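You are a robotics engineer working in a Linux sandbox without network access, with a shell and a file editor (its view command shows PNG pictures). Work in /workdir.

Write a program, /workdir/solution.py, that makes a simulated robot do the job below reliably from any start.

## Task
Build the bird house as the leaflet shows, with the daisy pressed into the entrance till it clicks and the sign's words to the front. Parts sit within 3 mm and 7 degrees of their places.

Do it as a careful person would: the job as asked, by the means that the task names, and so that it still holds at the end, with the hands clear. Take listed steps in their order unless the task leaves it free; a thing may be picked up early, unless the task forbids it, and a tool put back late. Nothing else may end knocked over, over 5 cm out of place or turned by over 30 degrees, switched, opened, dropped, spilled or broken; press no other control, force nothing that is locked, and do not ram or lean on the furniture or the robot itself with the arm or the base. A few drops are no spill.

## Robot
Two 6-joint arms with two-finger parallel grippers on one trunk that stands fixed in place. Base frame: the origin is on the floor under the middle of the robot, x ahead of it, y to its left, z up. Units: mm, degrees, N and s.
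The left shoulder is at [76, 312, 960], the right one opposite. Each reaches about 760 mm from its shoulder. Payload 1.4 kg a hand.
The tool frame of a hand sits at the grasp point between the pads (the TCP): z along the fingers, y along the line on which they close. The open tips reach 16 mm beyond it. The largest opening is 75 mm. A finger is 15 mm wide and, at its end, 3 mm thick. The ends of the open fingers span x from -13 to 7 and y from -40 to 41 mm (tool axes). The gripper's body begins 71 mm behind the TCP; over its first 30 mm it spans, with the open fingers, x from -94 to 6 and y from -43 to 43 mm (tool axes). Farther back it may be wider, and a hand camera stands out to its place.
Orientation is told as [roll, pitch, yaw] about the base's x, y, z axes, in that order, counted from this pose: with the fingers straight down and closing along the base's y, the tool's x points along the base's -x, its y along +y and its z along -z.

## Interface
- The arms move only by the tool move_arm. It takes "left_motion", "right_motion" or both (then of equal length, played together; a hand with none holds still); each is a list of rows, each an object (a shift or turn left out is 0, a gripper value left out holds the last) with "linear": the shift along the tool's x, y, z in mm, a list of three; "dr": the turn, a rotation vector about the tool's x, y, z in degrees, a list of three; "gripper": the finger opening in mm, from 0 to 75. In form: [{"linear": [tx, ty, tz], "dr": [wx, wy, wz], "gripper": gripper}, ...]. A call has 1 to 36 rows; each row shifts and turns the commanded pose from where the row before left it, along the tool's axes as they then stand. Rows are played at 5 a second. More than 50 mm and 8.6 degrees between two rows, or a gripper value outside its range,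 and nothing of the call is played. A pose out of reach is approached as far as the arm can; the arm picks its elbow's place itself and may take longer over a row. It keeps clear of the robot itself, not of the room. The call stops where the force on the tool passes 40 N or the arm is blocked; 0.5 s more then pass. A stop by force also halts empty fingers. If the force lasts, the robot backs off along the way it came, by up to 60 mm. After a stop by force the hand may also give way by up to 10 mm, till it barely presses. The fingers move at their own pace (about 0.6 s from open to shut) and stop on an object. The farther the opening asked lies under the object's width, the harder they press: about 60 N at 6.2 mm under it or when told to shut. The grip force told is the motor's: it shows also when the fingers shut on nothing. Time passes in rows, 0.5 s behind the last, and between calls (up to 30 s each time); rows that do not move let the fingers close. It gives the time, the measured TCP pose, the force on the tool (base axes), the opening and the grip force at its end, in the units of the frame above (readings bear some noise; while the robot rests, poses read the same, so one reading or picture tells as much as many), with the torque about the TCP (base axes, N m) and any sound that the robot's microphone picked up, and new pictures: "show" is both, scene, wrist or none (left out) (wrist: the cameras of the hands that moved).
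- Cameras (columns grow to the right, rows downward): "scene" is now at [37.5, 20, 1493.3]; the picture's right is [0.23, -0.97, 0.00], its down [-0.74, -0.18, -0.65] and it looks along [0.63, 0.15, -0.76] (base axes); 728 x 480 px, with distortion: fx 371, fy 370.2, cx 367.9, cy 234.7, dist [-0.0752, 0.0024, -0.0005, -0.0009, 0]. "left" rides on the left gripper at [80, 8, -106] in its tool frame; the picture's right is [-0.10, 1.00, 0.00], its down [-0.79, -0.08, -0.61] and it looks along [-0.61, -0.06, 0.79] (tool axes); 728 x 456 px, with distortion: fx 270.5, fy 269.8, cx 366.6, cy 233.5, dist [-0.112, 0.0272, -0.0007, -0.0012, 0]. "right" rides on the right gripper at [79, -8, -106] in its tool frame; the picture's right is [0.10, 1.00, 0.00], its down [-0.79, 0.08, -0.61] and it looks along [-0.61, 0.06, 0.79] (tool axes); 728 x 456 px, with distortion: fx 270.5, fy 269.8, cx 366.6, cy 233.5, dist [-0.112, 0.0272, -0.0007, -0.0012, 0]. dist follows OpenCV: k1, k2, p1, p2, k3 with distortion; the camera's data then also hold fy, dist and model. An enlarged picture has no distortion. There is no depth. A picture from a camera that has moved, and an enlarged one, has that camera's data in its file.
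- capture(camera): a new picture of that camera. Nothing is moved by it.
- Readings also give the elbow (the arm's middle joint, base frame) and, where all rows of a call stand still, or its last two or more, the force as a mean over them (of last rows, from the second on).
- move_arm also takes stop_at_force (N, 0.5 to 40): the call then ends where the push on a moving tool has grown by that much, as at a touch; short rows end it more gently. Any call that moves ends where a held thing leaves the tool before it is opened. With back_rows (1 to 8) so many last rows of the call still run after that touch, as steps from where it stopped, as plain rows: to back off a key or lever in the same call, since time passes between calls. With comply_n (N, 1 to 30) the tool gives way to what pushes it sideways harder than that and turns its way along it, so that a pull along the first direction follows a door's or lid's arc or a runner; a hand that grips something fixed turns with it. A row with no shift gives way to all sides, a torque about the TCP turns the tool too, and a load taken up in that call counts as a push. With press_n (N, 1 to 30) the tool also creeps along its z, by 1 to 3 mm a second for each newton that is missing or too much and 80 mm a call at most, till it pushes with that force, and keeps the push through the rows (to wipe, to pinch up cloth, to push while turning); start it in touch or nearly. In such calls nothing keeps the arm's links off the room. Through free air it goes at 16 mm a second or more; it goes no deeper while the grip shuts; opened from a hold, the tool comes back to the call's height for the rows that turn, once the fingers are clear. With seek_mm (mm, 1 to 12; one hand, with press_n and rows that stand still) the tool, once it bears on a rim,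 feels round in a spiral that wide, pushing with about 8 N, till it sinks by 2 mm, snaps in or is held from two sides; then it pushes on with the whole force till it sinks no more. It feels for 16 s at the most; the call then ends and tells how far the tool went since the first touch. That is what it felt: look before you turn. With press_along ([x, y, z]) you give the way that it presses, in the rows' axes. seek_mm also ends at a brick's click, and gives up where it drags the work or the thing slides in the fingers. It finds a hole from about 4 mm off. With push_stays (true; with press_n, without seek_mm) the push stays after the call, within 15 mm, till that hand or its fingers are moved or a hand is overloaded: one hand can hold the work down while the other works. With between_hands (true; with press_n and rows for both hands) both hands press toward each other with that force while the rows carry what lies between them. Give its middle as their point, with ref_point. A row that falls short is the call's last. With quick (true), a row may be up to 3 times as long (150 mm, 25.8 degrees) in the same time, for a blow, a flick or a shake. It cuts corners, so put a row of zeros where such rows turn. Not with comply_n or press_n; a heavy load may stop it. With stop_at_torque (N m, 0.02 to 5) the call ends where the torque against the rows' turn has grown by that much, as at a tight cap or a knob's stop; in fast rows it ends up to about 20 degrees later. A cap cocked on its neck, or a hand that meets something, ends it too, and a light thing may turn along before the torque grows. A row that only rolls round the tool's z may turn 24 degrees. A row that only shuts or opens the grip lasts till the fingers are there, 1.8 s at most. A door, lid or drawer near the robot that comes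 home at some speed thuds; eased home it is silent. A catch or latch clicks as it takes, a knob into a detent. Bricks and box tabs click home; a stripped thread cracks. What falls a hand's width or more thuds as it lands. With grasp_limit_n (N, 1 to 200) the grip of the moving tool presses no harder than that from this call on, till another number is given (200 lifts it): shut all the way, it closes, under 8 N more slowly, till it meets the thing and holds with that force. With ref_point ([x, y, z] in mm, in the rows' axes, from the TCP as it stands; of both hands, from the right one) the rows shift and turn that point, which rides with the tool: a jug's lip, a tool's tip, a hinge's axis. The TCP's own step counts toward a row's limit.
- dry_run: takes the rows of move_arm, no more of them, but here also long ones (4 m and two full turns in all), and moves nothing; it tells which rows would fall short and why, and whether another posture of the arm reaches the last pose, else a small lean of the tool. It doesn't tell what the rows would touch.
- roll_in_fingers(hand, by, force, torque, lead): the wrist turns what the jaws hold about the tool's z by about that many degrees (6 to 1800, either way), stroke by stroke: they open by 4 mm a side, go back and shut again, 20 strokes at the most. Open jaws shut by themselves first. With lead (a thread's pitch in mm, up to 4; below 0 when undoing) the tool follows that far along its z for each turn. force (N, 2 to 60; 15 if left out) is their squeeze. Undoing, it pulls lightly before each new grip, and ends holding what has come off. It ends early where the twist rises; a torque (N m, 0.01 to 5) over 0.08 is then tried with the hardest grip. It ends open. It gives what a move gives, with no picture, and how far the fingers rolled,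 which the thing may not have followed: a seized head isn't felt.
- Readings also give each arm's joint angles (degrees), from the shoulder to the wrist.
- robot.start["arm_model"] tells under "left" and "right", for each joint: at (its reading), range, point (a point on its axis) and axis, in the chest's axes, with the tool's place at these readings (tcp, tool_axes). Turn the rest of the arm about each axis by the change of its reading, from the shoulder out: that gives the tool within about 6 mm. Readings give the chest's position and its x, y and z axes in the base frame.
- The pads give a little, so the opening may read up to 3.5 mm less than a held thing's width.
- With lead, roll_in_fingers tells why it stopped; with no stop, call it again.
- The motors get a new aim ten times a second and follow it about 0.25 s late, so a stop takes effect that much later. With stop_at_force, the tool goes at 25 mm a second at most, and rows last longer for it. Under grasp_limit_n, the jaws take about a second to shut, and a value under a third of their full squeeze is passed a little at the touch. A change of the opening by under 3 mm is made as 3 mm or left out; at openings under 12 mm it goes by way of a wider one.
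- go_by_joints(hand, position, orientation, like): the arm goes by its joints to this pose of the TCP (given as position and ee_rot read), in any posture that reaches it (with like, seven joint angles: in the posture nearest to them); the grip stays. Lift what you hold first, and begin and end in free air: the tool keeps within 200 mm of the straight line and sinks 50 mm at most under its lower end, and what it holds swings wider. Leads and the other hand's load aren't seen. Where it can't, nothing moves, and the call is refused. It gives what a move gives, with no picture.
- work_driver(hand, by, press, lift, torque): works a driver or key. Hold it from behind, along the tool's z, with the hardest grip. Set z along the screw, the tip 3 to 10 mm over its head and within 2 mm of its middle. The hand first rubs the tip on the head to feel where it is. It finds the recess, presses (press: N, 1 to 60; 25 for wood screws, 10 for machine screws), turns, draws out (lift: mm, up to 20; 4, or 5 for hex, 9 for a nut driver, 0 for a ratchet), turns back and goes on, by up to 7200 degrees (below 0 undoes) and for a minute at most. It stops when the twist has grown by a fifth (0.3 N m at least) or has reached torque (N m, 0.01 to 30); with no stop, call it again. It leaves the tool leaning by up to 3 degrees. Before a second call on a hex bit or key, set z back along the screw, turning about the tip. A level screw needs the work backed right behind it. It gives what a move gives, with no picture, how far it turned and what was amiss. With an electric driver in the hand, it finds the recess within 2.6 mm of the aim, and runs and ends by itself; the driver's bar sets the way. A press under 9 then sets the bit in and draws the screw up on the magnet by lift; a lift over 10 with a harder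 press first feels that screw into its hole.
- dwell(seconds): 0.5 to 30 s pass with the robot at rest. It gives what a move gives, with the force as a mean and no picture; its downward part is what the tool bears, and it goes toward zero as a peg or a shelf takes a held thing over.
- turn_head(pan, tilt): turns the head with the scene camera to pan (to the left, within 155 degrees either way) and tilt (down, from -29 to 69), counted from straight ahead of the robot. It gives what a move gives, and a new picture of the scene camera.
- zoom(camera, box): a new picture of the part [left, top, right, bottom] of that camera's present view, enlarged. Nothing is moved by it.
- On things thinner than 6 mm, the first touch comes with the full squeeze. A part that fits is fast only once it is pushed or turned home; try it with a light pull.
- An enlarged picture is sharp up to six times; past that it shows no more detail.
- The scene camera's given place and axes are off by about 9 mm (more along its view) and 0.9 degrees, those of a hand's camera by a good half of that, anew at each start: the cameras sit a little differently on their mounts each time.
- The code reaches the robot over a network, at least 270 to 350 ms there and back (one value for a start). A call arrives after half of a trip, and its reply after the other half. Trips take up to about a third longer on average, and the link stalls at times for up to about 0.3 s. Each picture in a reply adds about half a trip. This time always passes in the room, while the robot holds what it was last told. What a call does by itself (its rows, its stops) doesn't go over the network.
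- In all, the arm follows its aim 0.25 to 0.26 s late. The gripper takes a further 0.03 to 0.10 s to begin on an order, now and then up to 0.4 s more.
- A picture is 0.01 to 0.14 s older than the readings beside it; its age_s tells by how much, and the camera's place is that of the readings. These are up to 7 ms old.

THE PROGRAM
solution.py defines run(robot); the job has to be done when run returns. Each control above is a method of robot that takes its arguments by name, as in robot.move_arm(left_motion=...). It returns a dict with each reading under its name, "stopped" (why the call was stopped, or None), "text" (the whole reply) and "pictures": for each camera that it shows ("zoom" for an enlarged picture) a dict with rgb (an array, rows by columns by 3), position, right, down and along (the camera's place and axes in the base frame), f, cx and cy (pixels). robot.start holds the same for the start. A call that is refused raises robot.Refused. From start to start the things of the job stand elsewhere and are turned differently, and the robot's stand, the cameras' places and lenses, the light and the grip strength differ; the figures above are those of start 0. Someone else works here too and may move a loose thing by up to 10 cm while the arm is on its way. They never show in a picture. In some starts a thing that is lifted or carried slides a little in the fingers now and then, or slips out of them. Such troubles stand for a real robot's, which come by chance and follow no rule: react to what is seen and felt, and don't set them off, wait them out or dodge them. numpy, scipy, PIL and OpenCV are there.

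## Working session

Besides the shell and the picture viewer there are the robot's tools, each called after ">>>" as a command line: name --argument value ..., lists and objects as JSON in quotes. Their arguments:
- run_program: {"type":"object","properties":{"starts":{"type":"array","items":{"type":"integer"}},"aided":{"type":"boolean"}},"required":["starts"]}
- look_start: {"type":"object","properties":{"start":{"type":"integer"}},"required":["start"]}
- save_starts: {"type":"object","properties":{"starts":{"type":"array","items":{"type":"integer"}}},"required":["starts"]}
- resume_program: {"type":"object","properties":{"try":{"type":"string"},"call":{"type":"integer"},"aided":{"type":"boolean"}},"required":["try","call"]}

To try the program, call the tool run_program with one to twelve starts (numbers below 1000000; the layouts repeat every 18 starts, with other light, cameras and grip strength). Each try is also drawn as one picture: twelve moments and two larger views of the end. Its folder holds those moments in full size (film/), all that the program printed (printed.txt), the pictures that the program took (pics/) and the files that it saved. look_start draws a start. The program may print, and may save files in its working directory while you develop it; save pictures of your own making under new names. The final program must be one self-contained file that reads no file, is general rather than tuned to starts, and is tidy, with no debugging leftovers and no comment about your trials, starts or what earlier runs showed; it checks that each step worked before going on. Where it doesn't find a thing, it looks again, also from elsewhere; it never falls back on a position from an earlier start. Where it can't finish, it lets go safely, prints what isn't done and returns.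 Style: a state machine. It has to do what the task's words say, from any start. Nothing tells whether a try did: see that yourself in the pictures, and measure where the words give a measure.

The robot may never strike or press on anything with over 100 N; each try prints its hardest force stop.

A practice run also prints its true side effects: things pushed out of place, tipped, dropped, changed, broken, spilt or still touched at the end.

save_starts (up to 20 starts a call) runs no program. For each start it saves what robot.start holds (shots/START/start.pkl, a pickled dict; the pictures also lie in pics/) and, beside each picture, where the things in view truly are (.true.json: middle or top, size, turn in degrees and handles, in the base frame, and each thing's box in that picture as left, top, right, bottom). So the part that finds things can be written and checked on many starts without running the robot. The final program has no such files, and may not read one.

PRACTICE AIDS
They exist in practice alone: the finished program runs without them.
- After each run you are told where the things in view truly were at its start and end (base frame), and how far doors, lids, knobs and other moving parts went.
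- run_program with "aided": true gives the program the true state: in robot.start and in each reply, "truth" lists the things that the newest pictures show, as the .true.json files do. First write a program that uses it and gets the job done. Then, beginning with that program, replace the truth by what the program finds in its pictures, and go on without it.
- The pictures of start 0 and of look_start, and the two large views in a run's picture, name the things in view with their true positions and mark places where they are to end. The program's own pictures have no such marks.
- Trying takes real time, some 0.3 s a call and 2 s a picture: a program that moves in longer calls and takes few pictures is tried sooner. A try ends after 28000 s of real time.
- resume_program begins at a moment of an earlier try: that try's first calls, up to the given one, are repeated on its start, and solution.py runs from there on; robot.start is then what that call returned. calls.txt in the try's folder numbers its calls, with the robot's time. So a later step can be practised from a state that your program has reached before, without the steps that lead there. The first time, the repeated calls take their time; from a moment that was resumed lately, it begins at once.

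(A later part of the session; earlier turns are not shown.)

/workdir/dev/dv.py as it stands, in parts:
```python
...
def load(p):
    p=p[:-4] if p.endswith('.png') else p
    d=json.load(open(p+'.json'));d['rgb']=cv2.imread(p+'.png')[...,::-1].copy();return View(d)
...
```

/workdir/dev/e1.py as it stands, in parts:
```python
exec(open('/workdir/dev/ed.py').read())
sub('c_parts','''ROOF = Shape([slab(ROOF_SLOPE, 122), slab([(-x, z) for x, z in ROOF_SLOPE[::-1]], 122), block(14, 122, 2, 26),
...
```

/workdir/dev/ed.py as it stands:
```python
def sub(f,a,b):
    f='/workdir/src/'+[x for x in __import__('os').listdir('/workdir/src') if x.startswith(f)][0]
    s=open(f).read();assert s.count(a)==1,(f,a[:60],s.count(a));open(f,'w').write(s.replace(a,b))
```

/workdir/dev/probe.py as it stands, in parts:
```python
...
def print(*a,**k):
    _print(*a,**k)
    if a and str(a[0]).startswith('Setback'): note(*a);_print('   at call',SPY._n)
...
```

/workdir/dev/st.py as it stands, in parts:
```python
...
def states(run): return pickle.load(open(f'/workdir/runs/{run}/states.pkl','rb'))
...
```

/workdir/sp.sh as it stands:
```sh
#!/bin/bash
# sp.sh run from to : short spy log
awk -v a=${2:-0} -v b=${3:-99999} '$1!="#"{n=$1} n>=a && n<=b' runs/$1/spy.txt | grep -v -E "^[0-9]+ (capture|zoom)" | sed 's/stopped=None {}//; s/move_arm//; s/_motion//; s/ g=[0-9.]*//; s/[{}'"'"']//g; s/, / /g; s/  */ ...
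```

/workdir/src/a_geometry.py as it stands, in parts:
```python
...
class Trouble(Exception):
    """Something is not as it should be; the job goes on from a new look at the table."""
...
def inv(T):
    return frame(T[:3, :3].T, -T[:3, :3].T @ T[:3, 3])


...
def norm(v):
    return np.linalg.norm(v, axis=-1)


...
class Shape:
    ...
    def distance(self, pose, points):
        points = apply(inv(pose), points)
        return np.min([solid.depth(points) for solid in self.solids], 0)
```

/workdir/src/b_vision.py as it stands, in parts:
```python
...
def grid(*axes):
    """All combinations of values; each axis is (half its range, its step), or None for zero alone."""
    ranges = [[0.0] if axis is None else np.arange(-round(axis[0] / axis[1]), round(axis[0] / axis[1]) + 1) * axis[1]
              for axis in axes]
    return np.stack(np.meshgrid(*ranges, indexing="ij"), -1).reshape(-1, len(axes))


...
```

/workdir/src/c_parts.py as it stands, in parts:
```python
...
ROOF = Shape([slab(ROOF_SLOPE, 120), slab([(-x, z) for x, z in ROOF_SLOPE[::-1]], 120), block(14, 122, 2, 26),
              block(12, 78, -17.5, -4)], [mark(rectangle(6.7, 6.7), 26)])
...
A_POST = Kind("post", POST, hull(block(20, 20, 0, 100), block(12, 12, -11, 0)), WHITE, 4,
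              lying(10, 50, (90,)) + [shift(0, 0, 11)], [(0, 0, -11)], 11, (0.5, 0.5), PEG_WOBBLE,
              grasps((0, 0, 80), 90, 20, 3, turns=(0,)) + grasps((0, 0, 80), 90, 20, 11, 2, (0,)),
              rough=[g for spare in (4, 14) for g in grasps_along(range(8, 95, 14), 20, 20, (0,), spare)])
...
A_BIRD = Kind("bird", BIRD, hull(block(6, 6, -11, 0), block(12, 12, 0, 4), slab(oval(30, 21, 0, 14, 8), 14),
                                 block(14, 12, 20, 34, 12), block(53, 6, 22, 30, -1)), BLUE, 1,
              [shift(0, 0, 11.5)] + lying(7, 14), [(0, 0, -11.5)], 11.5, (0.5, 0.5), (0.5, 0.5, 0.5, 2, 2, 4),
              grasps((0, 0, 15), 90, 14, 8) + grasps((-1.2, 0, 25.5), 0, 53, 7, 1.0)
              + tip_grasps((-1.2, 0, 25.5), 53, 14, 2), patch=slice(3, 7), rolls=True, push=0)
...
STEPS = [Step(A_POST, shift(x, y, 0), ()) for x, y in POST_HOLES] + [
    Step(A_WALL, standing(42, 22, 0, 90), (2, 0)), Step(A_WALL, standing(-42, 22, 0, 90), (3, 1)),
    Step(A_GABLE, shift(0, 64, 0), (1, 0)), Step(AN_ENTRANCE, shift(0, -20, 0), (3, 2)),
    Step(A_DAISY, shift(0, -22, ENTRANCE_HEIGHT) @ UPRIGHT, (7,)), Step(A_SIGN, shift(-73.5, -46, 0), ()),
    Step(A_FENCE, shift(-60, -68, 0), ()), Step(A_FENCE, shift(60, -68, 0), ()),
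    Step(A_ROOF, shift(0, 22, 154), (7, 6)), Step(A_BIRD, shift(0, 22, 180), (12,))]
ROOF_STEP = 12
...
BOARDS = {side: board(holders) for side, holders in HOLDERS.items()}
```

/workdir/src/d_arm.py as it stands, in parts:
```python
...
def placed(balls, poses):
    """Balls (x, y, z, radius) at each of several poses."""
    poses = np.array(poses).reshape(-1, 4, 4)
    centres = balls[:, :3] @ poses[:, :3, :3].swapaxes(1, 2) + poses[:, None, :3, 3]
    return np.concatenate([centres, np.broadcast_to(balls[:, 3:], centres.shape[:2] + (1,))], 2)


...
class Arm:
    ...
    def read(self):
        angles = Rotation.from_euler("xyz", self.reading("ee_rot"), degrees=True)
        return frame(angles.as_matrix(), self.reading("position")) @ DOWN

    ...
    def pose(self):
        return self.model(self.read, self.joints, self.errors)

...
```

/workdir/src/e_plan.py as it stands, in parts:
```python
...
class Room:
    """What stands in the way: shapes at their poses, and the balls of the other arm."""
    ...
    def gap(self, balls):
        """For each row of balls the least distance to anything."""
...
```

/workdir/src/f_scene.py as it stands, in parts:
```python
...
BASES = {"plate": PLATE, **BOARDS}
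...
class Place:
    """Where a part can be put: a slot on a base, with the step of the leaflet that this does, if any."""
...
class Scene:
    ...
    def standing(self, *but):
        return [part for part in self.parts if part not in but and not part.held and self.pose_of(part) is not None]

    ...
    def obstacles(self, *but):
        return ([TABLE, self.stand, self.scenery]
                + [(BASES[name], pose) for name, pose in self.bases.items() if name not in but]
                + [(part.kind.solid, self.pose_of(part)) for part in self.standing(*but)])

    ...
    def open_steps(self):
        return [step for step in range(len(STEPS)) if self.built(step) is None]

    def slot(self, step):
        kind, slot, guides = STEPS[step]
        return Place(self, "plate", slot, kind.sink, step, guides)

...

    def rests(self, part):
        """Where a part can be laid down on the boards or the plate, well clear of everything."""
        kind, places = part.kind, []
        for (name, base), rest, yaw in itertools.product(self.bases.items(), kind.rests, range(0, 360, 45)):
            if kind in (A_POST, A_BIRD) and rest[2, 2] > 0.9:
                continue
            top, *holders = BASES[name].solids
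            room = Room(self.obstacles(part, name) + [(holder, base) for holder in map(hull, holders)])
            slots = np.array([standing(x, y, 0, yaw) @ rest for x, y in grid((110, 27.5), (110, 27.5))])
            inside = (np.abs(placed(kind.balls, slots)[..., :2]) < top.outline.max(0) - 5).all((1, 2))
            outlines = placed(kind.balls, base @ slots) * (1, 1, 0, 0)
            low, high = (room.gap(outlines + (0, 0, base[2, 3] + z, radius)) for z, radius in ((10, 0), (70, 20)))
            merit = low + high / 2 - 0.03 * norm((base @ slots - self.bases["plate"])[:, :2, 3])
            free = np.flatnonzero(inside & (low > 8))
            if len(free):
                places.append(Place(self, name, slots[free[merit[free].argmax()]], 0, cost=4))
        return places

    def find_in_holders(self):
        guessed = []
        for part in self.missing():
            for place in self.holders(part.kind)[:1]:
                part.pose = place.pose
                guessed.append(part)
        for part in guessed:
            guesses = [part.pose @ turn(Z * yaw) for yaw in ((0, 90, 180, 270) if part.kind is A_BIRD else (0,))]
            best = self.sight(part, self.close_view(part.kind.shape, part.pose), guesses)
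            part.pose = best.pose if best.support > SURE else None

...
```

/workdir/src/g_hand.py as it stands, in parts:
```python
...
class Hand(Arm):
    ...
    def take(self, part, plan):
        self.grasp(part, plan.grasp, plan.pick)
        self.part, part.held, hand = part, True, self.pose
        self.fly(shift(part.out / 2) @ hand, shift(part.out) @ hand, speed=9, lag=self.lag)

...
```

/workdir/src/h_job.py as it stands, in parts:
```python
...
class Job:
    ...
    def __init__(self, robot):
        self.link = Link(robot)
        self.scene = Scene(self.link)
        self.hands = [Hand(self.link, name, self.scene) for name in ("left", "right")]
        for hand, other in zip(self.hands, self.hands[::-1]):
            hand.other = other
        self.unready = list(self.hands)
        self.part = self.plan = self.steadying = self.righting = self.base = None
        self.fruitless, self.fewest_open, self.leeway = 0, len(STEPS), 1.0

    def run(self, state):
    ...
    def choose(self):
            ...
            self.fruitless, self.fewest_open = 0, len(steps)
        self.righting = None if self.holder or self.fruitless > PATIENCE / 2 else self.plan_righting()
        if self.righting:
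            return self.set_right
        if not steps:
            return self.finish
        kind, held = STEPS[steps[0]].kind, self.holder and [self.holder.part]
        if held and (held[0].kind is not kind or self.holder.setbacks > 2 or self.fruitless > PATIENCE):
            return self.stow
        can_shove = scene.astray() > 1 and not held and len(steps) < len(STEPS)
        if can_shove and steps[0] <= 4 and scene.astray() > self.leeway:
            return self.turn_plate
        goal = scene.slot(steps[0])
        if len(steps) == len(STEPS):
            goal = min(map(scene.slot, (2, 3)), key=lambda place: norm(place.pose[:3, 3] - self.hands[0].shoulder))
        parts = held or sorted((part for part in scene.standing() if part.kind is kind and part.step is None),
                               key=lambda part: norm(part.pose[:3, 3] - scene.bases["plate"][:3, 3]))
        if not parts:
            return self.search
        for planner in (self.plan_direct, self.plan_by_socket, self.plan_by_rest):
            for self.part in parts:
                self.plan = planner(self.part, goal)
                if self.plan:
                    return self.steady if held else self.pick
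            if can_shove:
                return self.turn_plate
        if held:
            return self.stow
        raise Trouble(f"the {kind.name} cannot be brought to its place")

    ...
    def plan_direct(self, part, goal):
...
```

View /workdir/runs/036_start139/film.png

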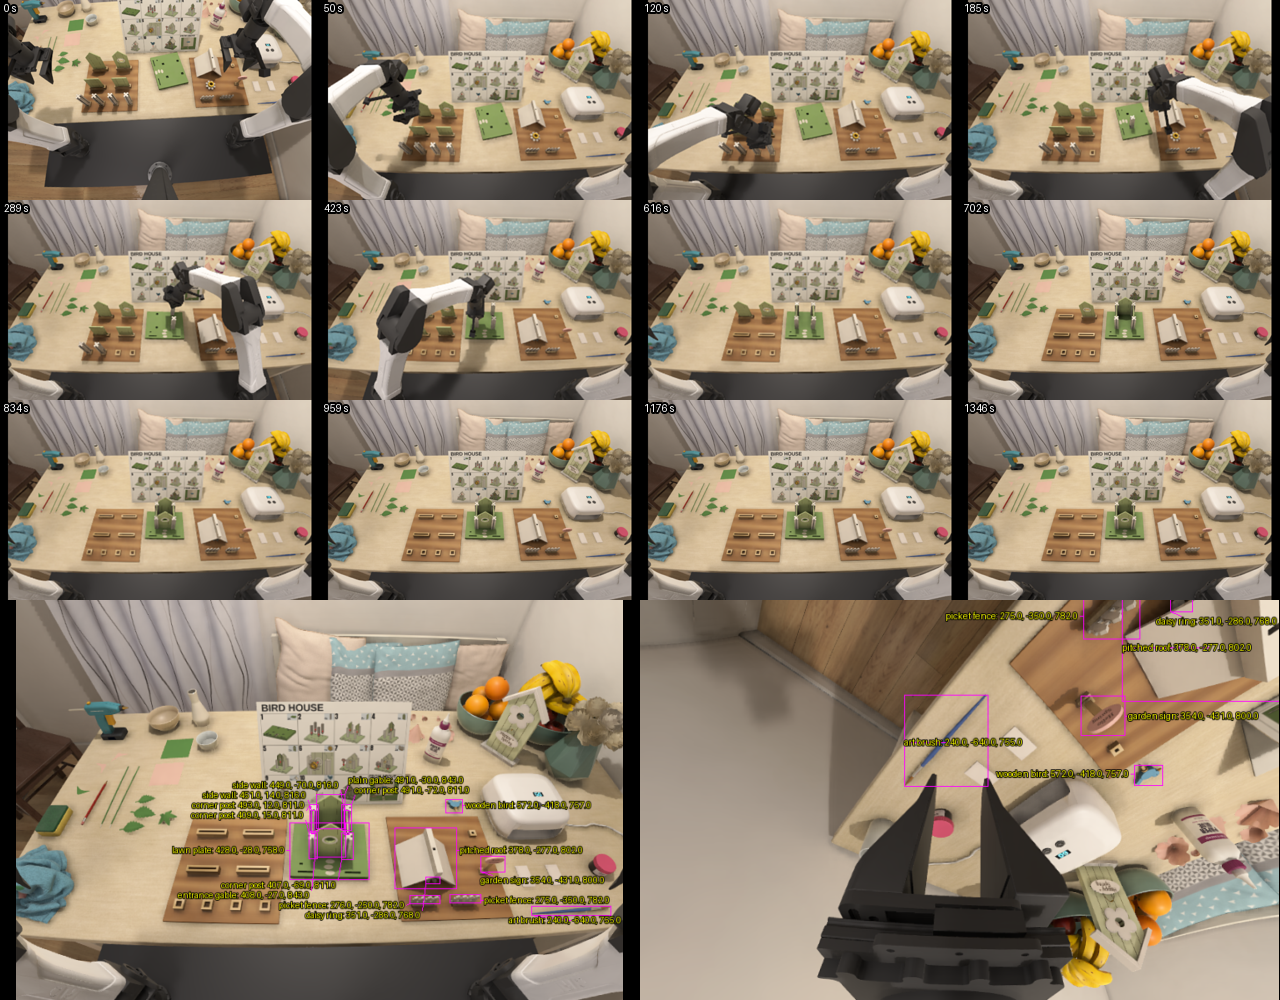

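```bash
cd /workdir; ./sp.sh 036_start139 85 125 130; grep -E "roof|daisy" runs/036_start139/vision.txt | cut -c1-140 | head -40; echo; ./sp.sh 036_start131 594 612 130;  grep -E "roof" runs/036_start131/vision.txt | cut -c1-140 | head -24
```

```text
85 left: 7 t=156.8 p=[411.8 -60.8 844.8] r=[-2.2 -27.0 -75.0] f=[-1.0 1.4 -0.8] gap=19.2 
# push_home [ 0.7 0.2 -0.7 0. 0.1 0.1]
# release post 2 L20/30
86 left: 1 t=158.3 p=[411.6 -61.0 845.0] r=[-2.2 -27.0 -75.0] f=[-0.9 0.4 -0.4] gap=28.2 
87 left: 8 t=160.8 p=[407.3 -40.5 880.8] r=[-2.1 -26.8 -74.9] f=[1.9 -1.7 -1.1] gap=28.2 
# check post 2 L20/30
# seat (np.True_ array([-0.1 0.1 -0.4 0.1 0.4 0.2]))
# survey post 2 L20/30
90 left: 36 t=170.0 p=[307.6 485.2 1000.4] r=[-2.2 -9.1 28.1] f=[4.9 2.9 2.6] gap=28.2 
91 left: 9 t=172.6 p=[197.0 523.0 1020.0] r=[0.2 -4.9 54.8] f=[-0.6 0.9 0.1] gap=28.2 
92 turn_head pan: 0 tilt: 52 t=173.9 p=[195.4 -525.4 1020.1] r=[-0.1 -4.8 -55.1] f=[0.8 -0.3 0.2] gap=74.6 
# choose post None
# plan_righting post None
# turn_plate post None
95 right: 36 t=184.6 p=[410.0 -163.9 921.5] r=[-0.5 -25.5 2.8] f=[2.0 0.8 1.2] gap=34.2 
96 right: 8 t=187.0 p=[389.9 -72.4 885.9] r=[1.0 -28.9 11.6] f=[0.8 -0.1 0.4] gap=34.2 
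99 right: 3 t=189.5 p=[398.1 -68.4 868.9] r=[0.9 -29.1 11.1] f=[-0.4 -0.8 -0.2] gap=34.2 
100 right: 6 t=191.5 p=[411.9 -64.7 845.9] r=[0.7 -29.3 11.1] f=[-2.2 -3.0 0.4] gap=34.2 
101 right: 1 t=192.7 p=[411.9 -64.8 846.1] r=[0.7 -29.3 11.0] f=[-0.2 0.3 0.7] gap=19.4 
102 right: 36 stop_at_force: 20 t=201.0 p=[401.4 -93.3 847.8] r=[1.9 -30.9 83.4] f=[-2.3 -0.3 1.3] gap=19.2 
103 right: 6 stop_at_force: 20 t=203.3 p=[403.4 -83.2 847.5] r=[2.2 -27.7 85.3] f=[-2.5 -4.8 5.4] gap=19.2 
105 right: 5 t=205.8 p=[405.5 -68.9 847.9] r=[1.9 -27.0 89.1] f=[-1.7 -4.0 1.2] gap=19.2 
107 right: 1 t=207.5 p=[404.6 -62.5 847.8] r=[1.4 -27.5 89.9] f=[-2.4 -4.8 2.4] gap=19.2 
109 right: 5 t=210.0 p=[406.3 -64.5 847.9] r=[1.7 -27.3 88.7] f=[-1.7 0.0 0.2] gap=19.2 
110 right: 1 t=211.0 p=[406.1 -64.1 847.9] r=[1.9 -27.5 88.6] f=[-2.2 -1.8 0.8] gap=19.2 
111 right: 1 t=212.1 p=[406.2 -63.6 848.0] r=[1.9 -27.5 88.7] f=[-1.1 -1.4 0.8] gap=19.2 
112 right: 1 t=213.1 p=[406.2 -63.7 847.9] r=[2.0 -27.7 88.7] f=[0.1 -0.9 2.1] gap=19.2 
113 right: 1 t=214.1 p=[406.2 -63.6 847.8] r=[2.0 -27.7 88.6] f=[-0.8 -1.5 1.6] gap=19.2 
114 right: 1 t=215.1 p=[406.1 -63.5 847.8] r=[2.0 -27.7 88.8] f=[-0.6 -1.4 1.6] gap=19.2 
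115 right: 1 t=216.3 p=[407.3 -57.5 849.1] r=[1.6 -29.0 89.4] f=[-1.0 -0.8 0.8] gap=28.2 
116 right: 8 t=218.7 p=[404.7 -54.9 887.3] r=[2.2 -30.5 90.3] f=[-0.3 -0.2 -0.7] gap=28.2 
# survey post None
117 right: 36 t=226.8 p=[221.4 -520.2 1011.9] r=[1.1 -5.3 -47.4] f=[-0.5 -0.3 -0.4] gap=28.2 
118 right: 2 t=228.0 p=[196.2 -525.6 1019.1] r=[0.3 -5.0 -54.8] f=[0.1 1.3 -1.0] gap=28.2 
119 turn_head pan: 0 tilt: 52 t=229.4 p=[196.3 -525.5 1019.1] r=[0.3 -5.0 -54.8] f=[-0.1 0.3 0.0] gap=28.2 
21 daisy sup=0.85 n=398 d=[-3.15  2.51 -0.33 -0.13 -0.06  1.68] at=[ 348.3 -276.8  764.7] yaw=16.7 up=1.00
21 daisy sup=0.86 n=398 d=[ 0.1  -0.17 -0.32 -0.07 -0.03  0.  ] at=[ 348.3 -276.8  764.7] yaw=16.7 up=1.00
21 daisy sup=0.86 n=399 d=[-2.46  1.44 -2.43 -0.42 -0.22  1.7 ] at=[ 349.2 -277.7  762.6] yaw=16.7 up=1.00
22 roof sup=0.92 n=129 d=[-0.7   2.6  -0.4   0.07  0.11  0.35] at=[ 462.6 -281.   821.6] yaw=90.3 up=1.00
22 roof sup=0.91 n=129 d=[-0.16 -0.24 -0.43  0.03  0.01 -0.01] at=[ 462.5 -281.   821.8] yaw=90.3 up=1.00
22 roof sup=0.91 n=127 d=[-0.97  2.19 -1.08  0.04  0.12  0.35] at=[ 463.  -281.3  820.9] yaw=90.4 up=1.00
121 daisy sup=0.24 n=398 d=[-0.13 -0.13 -0.01 -0.09 -0.04 -0.2 ] at=[ 348.2 -277.   764.7] yaw=16.5 up=1.00
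123 roof sup=0.11 n=129 d=[ 2.88 -3.56  0.06  0.05  0.03 -1.5 ] at=[ 466.1 -278.1  821.8] yaw=88.8 up=1.00
124 daisy sup=0.13 n=391 d=[-1.92 -1.47 -0.04  0.01  0.02  0.01] at=[ 502.8 -215.8  765. ] yaw=0.0 up=1.00
124 daisy sup=0.13 n=391 d=[ 0.06 -0.11 -0.01  0.01  0.02 -0.2 ] at=[ 502.8 -215.9  765. ] yaw=-0.2 up=1.00
124 daisy sup=0.12 n=474 d=[-1.13 -0.55  0.84 -2.99  0.16 -4.07] at=[ 508.4 -216.3  770.2] yaw=19.1 up=-1.00
125 daisy sup=0.13 n=382 d=[ 0.83 -2.43  0.04  0.01  0.01 -0.99] at=[ 455.9 -336.5  765. ] yaw=-1.0 up=1.00
125 daisy sup=0.14 n=382 d=[ 0.01 -0.04 -0.01 -0.    0.01  0.02] at=[ 455.9 -336.6  765. ] yaw=-1.0 up=1.00
125 daisy sup=0.14 n=386 d=[-1.98 -0.2  -0.4  -0.97  0.82 -2.32] at=[ 453.4 -335.2  764.6] yaw=27.7 up=1.00
126 daisy sup=0.14 n=400 d=[ 1.04  7.03 -0.05 -0.01  0.01  7.37] at=[ 457.2 -207.3  765. ] yaw=22.4 up=1.00
126 daisy sup=0.15 n=397 d=[-0.29  0.23  0.01  0.01 -0.01  1.47] at=[ 456.8 -207.2  765. ] yaw=23.8 up=1.00
126 daisy sup=0.15 n=393 d=[ 1.55  6.43 -1.35 -1.11  0.63  7.04] at=[ 457.8 -207.7  763.7] yaw=22.0 up=1.00
127 daisy sup=0.14 n=377 d=[-2.91  2.4  -0.07 -0.01 -0.   -3.16] at=[ 501.  -330.5  764.9] yaw=26.8 up=1.00
127 daisy sup=0.14 n=377 d=[-0.02  0.    0.02 -0.01 -0.01 -1.14] at=[ 500.9 -330.5  765. ] yaw=25.7 up=1.00
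127 daisy sup=0.13 n=371 d=[-2.65  1.57 -1.18 -0.52  0.99 -1.39] at=[ 501.6 -331.1  763.8] yaw=28.6 up=1.00
128 daisy sup=0.15 n=366 d=[ 0.19 -1.91  0.03  0.02 -0.01 -3.53] at=[ 502.  -435.3  765. ] yaw=-3.5 up=1.00
128 daisy sup=0.14 n=361 d=[ 0.43 -0.44  0.01  0.01 -0.01 -1.97] at=[ 502.4 -435.8  765. ] yaw=-5.5 up=1.00
128 daisy sup=0.18 n=367 d=[-0.04 -1.57  0.99 -0.12 -3.04 -3.91] at=[ 501.8 -435.   766. ] yaw=-3.9 up=1.00
129 daisy sup=0.18 n=358 d=[ 5.42  0.92  0.06 -0.03  0.02  0.74] at=[ 448.4 -434.   765.1] yaw=15.7 up=1.00
129 daisy sup=0.16 n=368 d=[ 2.1   0.27 -0.01  0.04 -0.01  6.06] at=[ 450.4 -433.2  765. ] yaw=21.8 up=1.00
129 daisy sup=0.19 n=371 d=[ 5.12  1.42  0.94 -1.43  0.4   0.1 ] at=[ 448.  -433.6  765.9] yaw=15.1 up=1.00
130 daisy sup=0.20 n=314 d=[-3.45 -1.9  -0.04 -0.02 -0.   -5.11] at=[418.  351.8 765. ] yaw=24.9 up=1.00
130 daisy sup=0.18 n=306 d=[-0.57 -0.04  0.02 -0.    0.01 -1.58] at=[417.5 351.5 765. ] yaw=23.3 up=1.00
130 daisy sup=0.18 n=311 d=[-2.69 -1.66 -1.16 -0.43 -0.37 -5.46] at=[418.5 352.4 763.8] yaw=24.5 up=1.00
131 daisy sup=0.15 n=360 d=[-4.29 -2.55 -0.07  0.   -0.01  6.49] at=[492.5 126.7 764.9] yaw=21.5 up=1.00
131 daisy sup=0.14 n=356 d=[ 0.16  0.42  0.03 -0.   -0.03  3.37] at=[492.4 127.2 765. ] yaw=24.9 up=1.00
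131 daisy sup=0.16 n=400 d=[ 0.82 -5.4  -0.28 -0.35 -2.81 -0.13] at=[496.8 122.  764.7] yaw=-0.1 up=1.00
132 roof sup=0.94 n=129 d=[-1.96 -1.22 -0.2   0.04  0.1   1.18] at=[ 375.2 -267.8  821.8] yaw=91.2 up=1.00
132 roof sup=0.94 n=129 d=[-0.1  -0.13 -0.28  0.01  0.01 -0.01] at=[ 375.1 -267.7  821.9] yaw=91.2 up=1.00
132 roof sup=0.94 n=129 d=[-2.06 -1.35 -0.47  0.03  0.12  1.18] at=[ 375.3 -267.9  821.5] yaw=91.2 up=1.00
168 daisy sup=0.10 n=509 d=[ 1.    2.06  0.01 -0.01  0.01  1.62] at=[303.6 239.8 771. ] yaw=-1.6 up=-1.00
168 daisy sup=0.09 n=509 d=[-0.02  0.14  0.    0.    0.01  0.28] at=[303.6 239.7 771. ] yaw=-1.9 up=-1.00
168 daisy sup=0.10 n=509 d=[ 1.05  2.1   0.02 -0.3   0.81  1.91] at=[303.7 239.8 771. ] yaw=-1.9 up=-1.00
169 daisy sup=0.19 n=514 d=[-0.24 -1.23  0.    0.    0.01  6.77] at=[237.  213.4 771. ] yaw=8.2 up=-1.00
169 daisy sup=0.18 n=514 d=[ 0.    0.    0.02  0.   -0.    0.01] at=[237.  213.4 771. ] yaw=8.2 up=-1.00

594 right: 36 t=1083.2 p=[263.2 -505.7 992.8] r=[3.0 -8.0 -38.2] f=[1.6 -2.9 -0.1] gap=13.3 
595 right: 5 t=1085.0 p=[198.7 -524.3 1018.2] r=[0.1 -4.9 -54.4] f=[1.1 -0.7 0.1] gap=13.3 
596 turn_head pan: 0 tilt: 52 t=1086.4 p=[198.2 -524.9 1018.4] r=[0.1 -4.9 -54.5] f=[0.0 0.0 -0.1] gap=13.3 
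# choose fence None
# plan_righting fence None
# pick roof 12 R14/40
599 right: 35 t=1096.7 p=[485.4 -145.4 878.4] r=[2.8 -39.3 -2.6] f=[3.4 0.5 1.5] gap=28.3 
602 right: 2 t=1099.4 p=[487.6 -144.2 910.5] r=[2.5 -38.9 -2.4] f=[1.1 -0.5 0.8] gap=28.3 
# Setback: the roof is not where it was.
# recover roof 12 R14/40
# survey roof 12 R14/40
605 right: 35 t=1109.0 p=[197.8 -524.5 1019.3] r=[-0.2 -5.1 -55.0] f=[-1.2 2.8 -3.6] gap=28.3 
606 turn_head pan: 0 tilt: 52 t=1110.4 p=[197.7 -524.4 1019.7] r=[-0.1 -5.1 -54.9] f=[0.4 0.1 -0.5] gap=28.3 
# choose roof None
# plan_righting roof None
# pick roof 12 R14/50
610 right: 36 t=1123.6 p=[416.7 -192.3 894.1] r=[-1.8 -43.7 -6.7] f=[1.7 1.1 1.2] gap=28.3 
611 right: 7 t=1125.8 p=[401.2 -122.9 869.9] r=[2.9 -49.0 -2.9] f=[0.2 -0.2 1.0] gap=28.3 
22 roof sup=0.89 n=130 d=[ 0.2   2.74 -0.58  0.04  0.    0.85] at=[ 523.5 -144.2  821.4] yaw=90.9 up=1.00
22 roof sup=0.90 n=130 d=[-0.1  -0.33 -0.52  0.02  0.   -0.  ] at=[ 523.4 -144.2  821.5] yaw=90.8 up=1.00
22 roof sup=0.90 n=128 d=[-0.08  1.66 -2.01 -0.02  0.01  0.87] at=[ 524.5 -144.5  820. ] yaw=90.9 up=1.00
601 roof sup=0.08 n=114 d=[ 0.06  0.07  0.13 -0.14 -0.06 -0.77] at=[ 523.9 -145.5  822.2] yaw=90.1 up=1.00
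601 roof sup=0.09 n=113 d=[-3.52 -2.11  0.29  0.45  0.04  2.1 ] at=[ 526.1 -149.1  822.4] yaw=92.9 up=1.00
601 roof sup=0.12 n=115 d=[-4.92 -2.52  0.64  1.11  0.35  0.74] at=[ 526.5 -150.5  828.7] yaw=91.6 up=1.00
604 roof sup=0.08 n=89 d=[ 0.16  0.16  0.04 -0.28 -0.38  0.32] at=[ 523.6 -145.   821.2] yaw=91.0 up=1.00
604 roof sup=0.09 n=90 d=[ 1.06 -0.41  0.07  0.01 -0.12  0.01] at=[ 524.1 -144.1  821.2] yaw=90.7 up=1.00
604 roof sup=0.11 n=92 d=[-0.42  0.18 -0.89 -0.01  0.29 -0.01] at=[ 523.5 -145.5  826.3] yaw=90.7 up=1.00
608 roof sup=0.94 n=130 d=[-3.03 -0.34 -0.47  0.02 -0.01  0.53] at=[ 446.2 -121.5  821.5] yaw=90.5 up=1.00
608 roof sup=0.94 n=130 d=[-0.08 -0.27 -0.48  0.01 -0.   -0.  ] at=[ 446.2 -121.5  821.5] yaw=90.5 up=1.00
608 roof sup=0.95 n=128 d=[-3.23 -1.06 -1.65 -0.05  0.    0.55] at=[ 446.9 -121.7  820.3] yaw=90.5 up=1.00
613 roof sup=0.66 n=124 d=[ 1.01  0.02  0.23 -0.26  0.12  0.26] at=[ 447.  -120.9  822.5] yaw=90.3 up=1.00
613 roof sup=0.67 n=124 d=[ 1.05 -0.02  0.21 -0.25  0.13  0.27] at=[ 447.  -120.9  822.5] yaw=90.3 up=1.00
620 roof sup=0.56 n=159 d=[-0.01 -0.38 -0.56  0.    0.21 -0.29] at=[445.8  67.8 988.8] yaw=88.7 up=1.00
620 roof sup=0.55 n=160 d=[-0.01 -0.31 -0.56  0.    0.21 -0.28] at=[445.7  67.8 988.8] yaw=88.7 up=1.00
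620 roof sup=0.56 n=159 d=[-0.   -0.42 -0.56  0.01  0.21 -0.29] at=[445.8  67.8 988.8] yaw=88.7 up=1.00
624 roof sup=0.57 n=150 d=[-0.03 -0.14 -0.48  0.12  0.12 -0.35] at=[448.4  70.1 946.9] yaw=88.8 up=1.00
624 roof sup=0.57 n=150 d=[ 0.01  0.06 -0.54 -0.02  0.19 -0.14] at=[448.2  70.2 946.8] yaw=89.0 up=1.00
624 roof sup=0.57 n=150 d=[ 0.01  0.02 -0.56 -0.02  0.19 -0.15] at=[448.2  70.2 946.8] yaw=89.0 up=1.00
628 roof sup=0.56 n=146 d=[ 0.08 -0.12 -0.55 -0.06  0.18 -0.14] at=[447.4  68.6 936.7] yaw=89.7 up=1.00
628 roof sup=0.58 n=146 d=[ 0.06 -0.05 -0.54 -0.05  0.17 -0.14] at=[447.4  68.6 936.7] yaw=89.7 up=1.00
628 roof sup=0.58 n=146 d=[ 0.07 -0.11 -0.56 -0.06  0.18 -0.14] at=[447.4  68.6 936.7] yaw=89.7 up=1.00
633 roof sup=0.57 n=148 d=[ 0.11 -0.06 -0.55 -0.03  0.14 -0.08] at=[446.2  68.9 940.9] yaw=90.0 up=1.00
```

```bash
cd /workdir; cat > /tmp/e5.py <<'E'
exec(open('/workdir/dev/ed.py').read())
s=open('/workdir/src/f_scene.py').read();a=s.index('    def rests');b=s.index('    def find_in_holders')
s=s[:a]+'''    def busy_spots(self):
        """Where the next step needs room: at its slot, and where the parts for it are or were last seen."""
        step = self.open_steps()[0]
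        poses = [part.last if part.pose is None else part.pose for part in self.parts
                 if part.kind is STEPS[step].kind and part.step is None]
        return np.array([pose[:3, 3] for pose in [self.slot(step).pose, *poses] if pose is not None])

    def rests(self, part):
        """Where a part can be laid down: near the plate if it is needed next, and else out of the way."""
        kind, places = part.kind, []
        needed = kind is STEPS[self.open_steps()[0]].kind
        spots, liking = (self.bases["plate"][None, :3, 3], -0.03) if needed else (self.busy_spots(), 0.3)
        for name, rest, yaw in itertools.product(BASES if needed else BOARDS, kind.rests, range(0, 360, 45)):
            if kind in (A_POST, A_BIRD) and rest[2, 2] > 0.9:
                continue
            base, (top, *holders) = self.bases[name], BASES[name].solids
            room = Room(self.obstacles(part, name) + [(holder, base) for holder in map(hull, holders)])
            slots = np.array([standing(x, y, 0, yaw) @ rest for x, y in grid((110, 27.5), (110, 27.5))])
            inside = (np.abs(placed(kind.balls, slots)[..., :2]) < top.outline.max(0) - 5).all((1, 2))
            outlines = placed(kind.balls, base @ slots) * (1, 1, 0, 0)
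            low, high = (room.gap(outlines + (0, 0, base[2, 3] + z, radius)) for z, radius in ((10, 0), (70, 20)))
            away = norm((base @ slots)[:, None, :2, 3] - spots[:, :2]).min(1)
            merit = np.where(inside & (low > 8), low + high / 2 + liking * away, -np.inf)
            if np.isfinite(merit.max()):
                places.append(Place(self, name, slots[merit.argmax()], 0, cost=4 if needed else 12 - merit.max() / 12))
        return places

'''+s[b:]
open('/workdir/src/f_scene.py','w').write(s)
sub('h_job','''        self.fruitless, self.fewest_open, self.leeway = 0, len(STEPS), 1.0
''','''        self.fruitless, self.fewest_open, self.leeway, self.roof_lifts = 0, len(STEPS), 1.0, 0
''')
sub('h_job','''        if not parts:
            return self.search
''','''        if not parts:
            return self.lift_roof if self.plan_lift() else self.search
''')
sub('h_job','''            return self.stow
        raise Trouble(f"the {kind.name} cannot be brought to its place")
''','''            return self.stow
        if self.plan_lift():
            return self.lift_roof
        raise Trouble(f"the {kind.name} cannot be brought to its place")

    def plan_lift(self):
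        """Plans to take up the loose roof if it may hide a part or be in a hand's way. Gives the plan; or None."""
        scene, roof = self.scene, self.scene.parts[ROOF_STEP]
        if (roof.pose is None or scene.open_steps()[0] >= ROOF_STEP or self.roof_lifts > 2
                or ROOF.distance(roof.pose, scene.busy_spots()).min() > 120):
            return None
        here = Place(scene, "right", inv(scene.bases["right"]) @ roof.pose, 0)
        self.part, self.plan = roof, self.plan_direct(roof, here)
        return self.plan

    def lift_roof(self):
        """The survey then shows what was under the roof, so that it can be stowed clear of that."""
        self.roof_lifts += 1
        self.plan.arm.take(self.part, self.plan)
        return self.survey
''')
E
python /tmp/e5.py; awk 'length>120' src/*.py; grep -n "^# " runs/036_start139/spy.txt | grep -n -E "search|choose" | head -20; python - <<'E'
import pickle
S=pickle.load(open('/workdir/runs/036_start139/states.pkl','rb'))[0];print([k for k in S if 480<k[0]<540])
E
```

```text
5:62:# choose None None
21:115:# choose post None
25:158:# choose post None
42:218:# choose post None
58:277:# choose post None
74:335:# choose post None
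94:412:# choose side wall None
109:473:# choose side wall None
124:540:# choose plain gable None
140:608:# choose entrance gable None
142:610:# search entrance gable None
144:633:# choose entrance gable None
146:635:# search entrance gable None
148:658:# choose entrance gable None
150:660:# search entrance gable None
152:683:# choose entrance gable None
154:685:# search entrance gable None
156:707:# choose entrance gable None
158:709:# search entrance gable None
160:732:# choose entrance gable None
[(482, 'survey'), (489, 'choose'), (489, 'plan_righting'), (489, 'search'), (503, 'survey'), (510, 'choose'), (510, 'plan_righting'), (510, 'search'), (524, 'survey'), (531, 'choose'), (531, 'plan_righting'), (531, 'search')]
```

```bash
cd /workdir && wc -l src/*.py && cat src/h_job.py
```

```text
   233 src/a_geometry.py
   243 src/b_vision.py
   216 src/c_parts.py
   312 src/d_arm.py
   223 src/e_plan.py
   455 src/f_scene.py
   514 src/g_hand.py
   251 src/h_job.py
  2447 total


# ---------------------------------------------------------------- the job

PATIENCE = 24  # surveys and setbacks in a row that bring the house no further
GRACE = 6  # so many more serve to put a held part away


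class Job:
    """The state machine: each state is a method that gives the next one."""

    def __init__(self, robot):
        self.link = Link(robot)
        self.scene = Scene(self.link)
        self.hands = [Hand(self.link, name, self.scene) for name in ("left", "right")]
        for hand, other in zip(self.hands, self.hands[::-1]):
            hand.other = other
        self.unready = list(self.hands)
        self.part = self.plan = self.steadying = self.righting = self.base = None
        self.fruitless, self.fewest_open, self.leeway, self.roof_lifts = 0, len(STEPS), 1.0, 0

    def run(self, state):
        while state:
            try:
                state = state()
            except Trouble as trouble:
                print(f"Setback: {trouble}.")
                self.fruitless += 1
                state = self.recover if self.fruitless < PATIENCE + GRACE else self.give_up

    @property
    def holder(self):
        return next((hand for hand in self.hands if hand.part), None)

    def survey(self):
        self.fruitless, self.plan = self.fruitless + 1, None
        if self.fruitless > PATIENCE + (GRACE if self.holder else 0):
            return self.give_up
        for hand in self.hands:
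            hand.park()
        self.scene.survey()
        return self.take_bearings if self.unready else self.choose

    def take_bearings(self):
        self.unready[0].take_bearings()
        self.unready.pop(0).park()
        self.scene.origin = np.mean([hand.errors[12:15] for hand in self.hands], 0)
        return self.take_bearings if self.unready else self.survey

    def choose(self):
        """Picks the next step of the leaflet, the part for it and the way to get it there."""
        scene, steps = self.scene, self.scene.open_steps()
        if len(steps) < self.fewest_open:
            self.fruitless, self.fewest_open = 0, len(steps)
        self.righting = None if self.holder or self.fruitless > PATIENCE / 2 else self.plan_righting()
        if self.righting:
            return self.set_right
        if not steps:
            return self.finish
        kind, held = STEPS[steps[0]].kind, self.holder and [self.holder.part]
        if held and (held[0].kind is not kind or self.holder.setbacks > 2 or self.fruitless > PATIENCE):
            return self.stow
        can_shove = scene.astray() > 1 and not held and len(steps) < len(STEPS)
        if can_shove and steps[0] <= 4 and scene.astray() > self.leeway:
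            return self.turn_plate
        goal = scene.slot(steps[0])
        if len(steps) == len(STEPS):
            goal = min(map(scene.slot, (2, 3)), key=lambda place: norm(place.pose[:3, 3] - self.hands[0].shoulder))
        parts = held or sorted((part for part in scene.standing() if part.kind is kind and part.step is None),
                               key=lambda part: norm(part.pose[:3, 3] - scene.bases["plate"][:3, 3]))
        if not parts:
            return self.lift_roof if self.plan_lift() else self.search
        for planner in (self.plan_direct, self.plan_by_socket, self.plan_by_rest):
            for self.part in parts:
                self.plan = planner(self.part, goal)
                if self.plan:
                    return self.steady if held else self.pick
            if can_shove:
                return self.turn_plate
        if held:
            return self.stow
        if self.plan_lift():
            return self.lift_roof
        raise Trouble(f"the {kind.name} cannot be brought to its place")

    def plan_lift(self):
        """Plans to take up the loose roof if it may hide a part or be in a hand's way. Gives the plan; or None."""
        scene, roof = self.scene, self.scene.parts[ROOF_STEP]
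        if (roof.pose is None or scene.open_steps()[0] >= ROOF_STEP or self.roof_lifts > 2
                or ROOF.distance(roof.pose, scene.busy_spots()).min() > 120):
            return None
        here = Place(scene, "right", inv(scene.bases["right"]) @ roof.pose, 0)
        self.part, self.plan = roof, self.plan_direct(roof, here)
        return self.plan

    def lift_roof(self):
        """The survey then shows what was under the roof, so that it can be stowed clear of that."""
        self.roof_lifts += 1
        self.plan.arm.take(self.part, self.plan)
        return self.survey

    def search(self):
        """Looks with the hands' cameras for parts that the head's camera does not show."""
        for hand in self.hands:
            hand.look_around()
            hand.park()
        return self.survey

    def stow(self):
        """Gets rid of a held part that cannot go to its place now."""
        hand = self.holder
        self.part, room = hand.part, hand.room()
        stops = self.scene.rests(self.part) + (self.scene.holders(self.part.kind) if hand.setbacks < 5 else [])
        self.plan = min((direct_plan([hand], self.part, stop, room) for stop in stops), key=cost_of, default=None)
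        if self.plan and hand.setbacks < 7:
            return self.carry
        hand.put_down()
        return self.survey

    def plan_direct(self, part, goal):
        hands = sorted(self.hands, key=lambda hand: norm(hand.shoulder - part.pose[:3, 3]))
        if part.kind is not A_DAISY:
            return direct_plan(hands, part, goal, hands[0].room(part))
        gable = self.scene.built(goal.guides[0])
        for hand in hands:
            helper = hand.other
            found = ways(helper, gable.kind, STEADYING, self.scene.pose_of(gable), Z, helper.room(gable), PICK_PLAY)
            for grasp in sorted(found, key=lambda grasp: grasp.cost + found[grasp].cost)[:3]:
                balls = arm_balls(helper, helper.solve([found[grasp].part @ grasp.hand])[0], hand_balls(12))[0]
                if plan := direct_plan([hand], part, goal, Room(self.scene.obstacles(part), balls)):
                    self.steadying = gable, grasp, found[grasp]
                    return plan
        return None

    def plan_by_socket(self, part, goal):
        return detour_plan(self.hands, part, goal, self.scene.sockets(part, goal), self.hands[0].room(part))

    def plan_by_rest(self, part, goal):
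        stops = self.scene.sockets(part, goal) + self.scene.rests(part)
        return detour_plan(self.hands, part, goal, stops, self.hands[0].room(part))

    def plan_righting(self):
        """A hand, and how it can set right a built-in part that is askew; or None."""
        for part, motion in self.scene.askew(min(1.4 + 0.25 * self.fruitless, TOLERANCE)):
            pose = self.scene.pose_of(part)
            options = [(grasp.cost + way.cost, hand, part, grasp, way, motion) for hand in self.hands for grasp, way
                       in ways(hand, part.kind, RIGHTING[part.kind], pose, Z, hand.room(part), PICK_PLAY).items()]
            if options:
                return min(options, key=lambda option: option[0])[1:]
        return None

    def set_right(self):
        hand, *how = self.righting
        hand.set_right(*how)
        return self.survey

    @property
    def two_handed(self):
        return self.part.kind is A_DAISY and self.plan.goal.step is not None

    def turn_plate(self):
        scene = self.scene
        if scene.astray() < 4:
            self.leeway += 0.4
        strokes = [(stroke, hand, handle) for handle in map(scene.built, range(8)) if handle
                   for hand in self.hands if (stroke := hand.stroke(handle, scene.way_home()))]
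        if not strokes:
            raise Trouble("the plate cannot be turned")
        stroke, hand, handle = min(strokes, key=lambda option: option[0][0])
        hand.shove(handle, *stroke[1:])
        return self.survey

    def pick(self):
        self.plan.arm.take(self.part, self.plan)
        return self.steady

    def steady(self):
        """The other hand takes hold of the gable into which the daisy is pressed."""
        if self.two_handed:
            self.plan.arm.other.grasp(*self.steadying)
        return self.carry

    def carry(self):
        self.base = self.plan.arm.carry(self.plan)
        return self.insert

    def insert(self):
        hand = self.plan.arm
        if not self.plan.goal.sink:
            hand.lay_down(self.plan, self.base)
        elif self.two_handed:
            hand.press_home(hand.enter(self.plan, self.base))
            return self.release_both
        else:
            hand.push_home(hand.enter(self.plan, self.base), self.plan.goal.sink)
        return self.release

    def release(self):
        self.plan.arm.let_go(self.plan.grasp, self.plan.place)
        return self.check

    def release_both(self):
        """The click has told that the daisy is fast in the gable."""
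        hand, goal = self.plan.arm, self.plan.goal
        hand.part, self.part.held, self.part.step, self.part.seat = None, False, goal.step, goal.slot
        hand.let_go(self.plan.grasp, self.plan.place)
        hand.other.let_go(*self.steadying[1:], PICK_PLAY)
        return self.survey

    def check(self):
        """Looks, from a second place if need be, whether the part sits as it should."""
        hand, part, goal = self.plan.arm, self.part, self.plan.goal
        seat = hand.sight_seat(part, self.plan)
        if seat is None or not seated(part.kind, goal.slot, seat):
            hand.step_back()
            seat = hand.sight_seat(part, self.plan)
        if seat is None:
            raise Trouble(f"the {part.kind.name} is not to be seen in its place")
        self.scene.settle(part, goal, seat)
        if part.step != goal.step:
            raise Trouble(f"the {part.kind.name} does not sit right")
        return self.survey

    def recover(self):
        if self.holder:
            self.holder.setbacks += 1
            self.holder.taken_by.cost += 1.0
        elif self.plan:
            self.plan.grasp.cost += 1.5
        for hand in sorted(self.hands, key=lambda hand: not hand.part):
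            hand.back_off()
        return self.survey

    def finish(self):
        undone = [STEPS[step].kind.name for step in self.scene.open_steps()]
        undone += [f"setting the {part.kind.name} straight" for part, _ in self.scene.askew(TOLERANCE)]
        print(f"Not done: {', '.join(undone)}." if undone else "The bird house is built.")

    def give_up(self):
        for hand in self.hands:
            for action in (hand.back_off, hand.park, *[hand.put_down, hand.park] * bool(hand.part)):
                try:
                    action()
                except Trouble as trouble:
                    print(f"While letting go: {trouble}.")
        return self.finish


def run(robot):
    job = Job(robot)
    job.run(job.survey)
```

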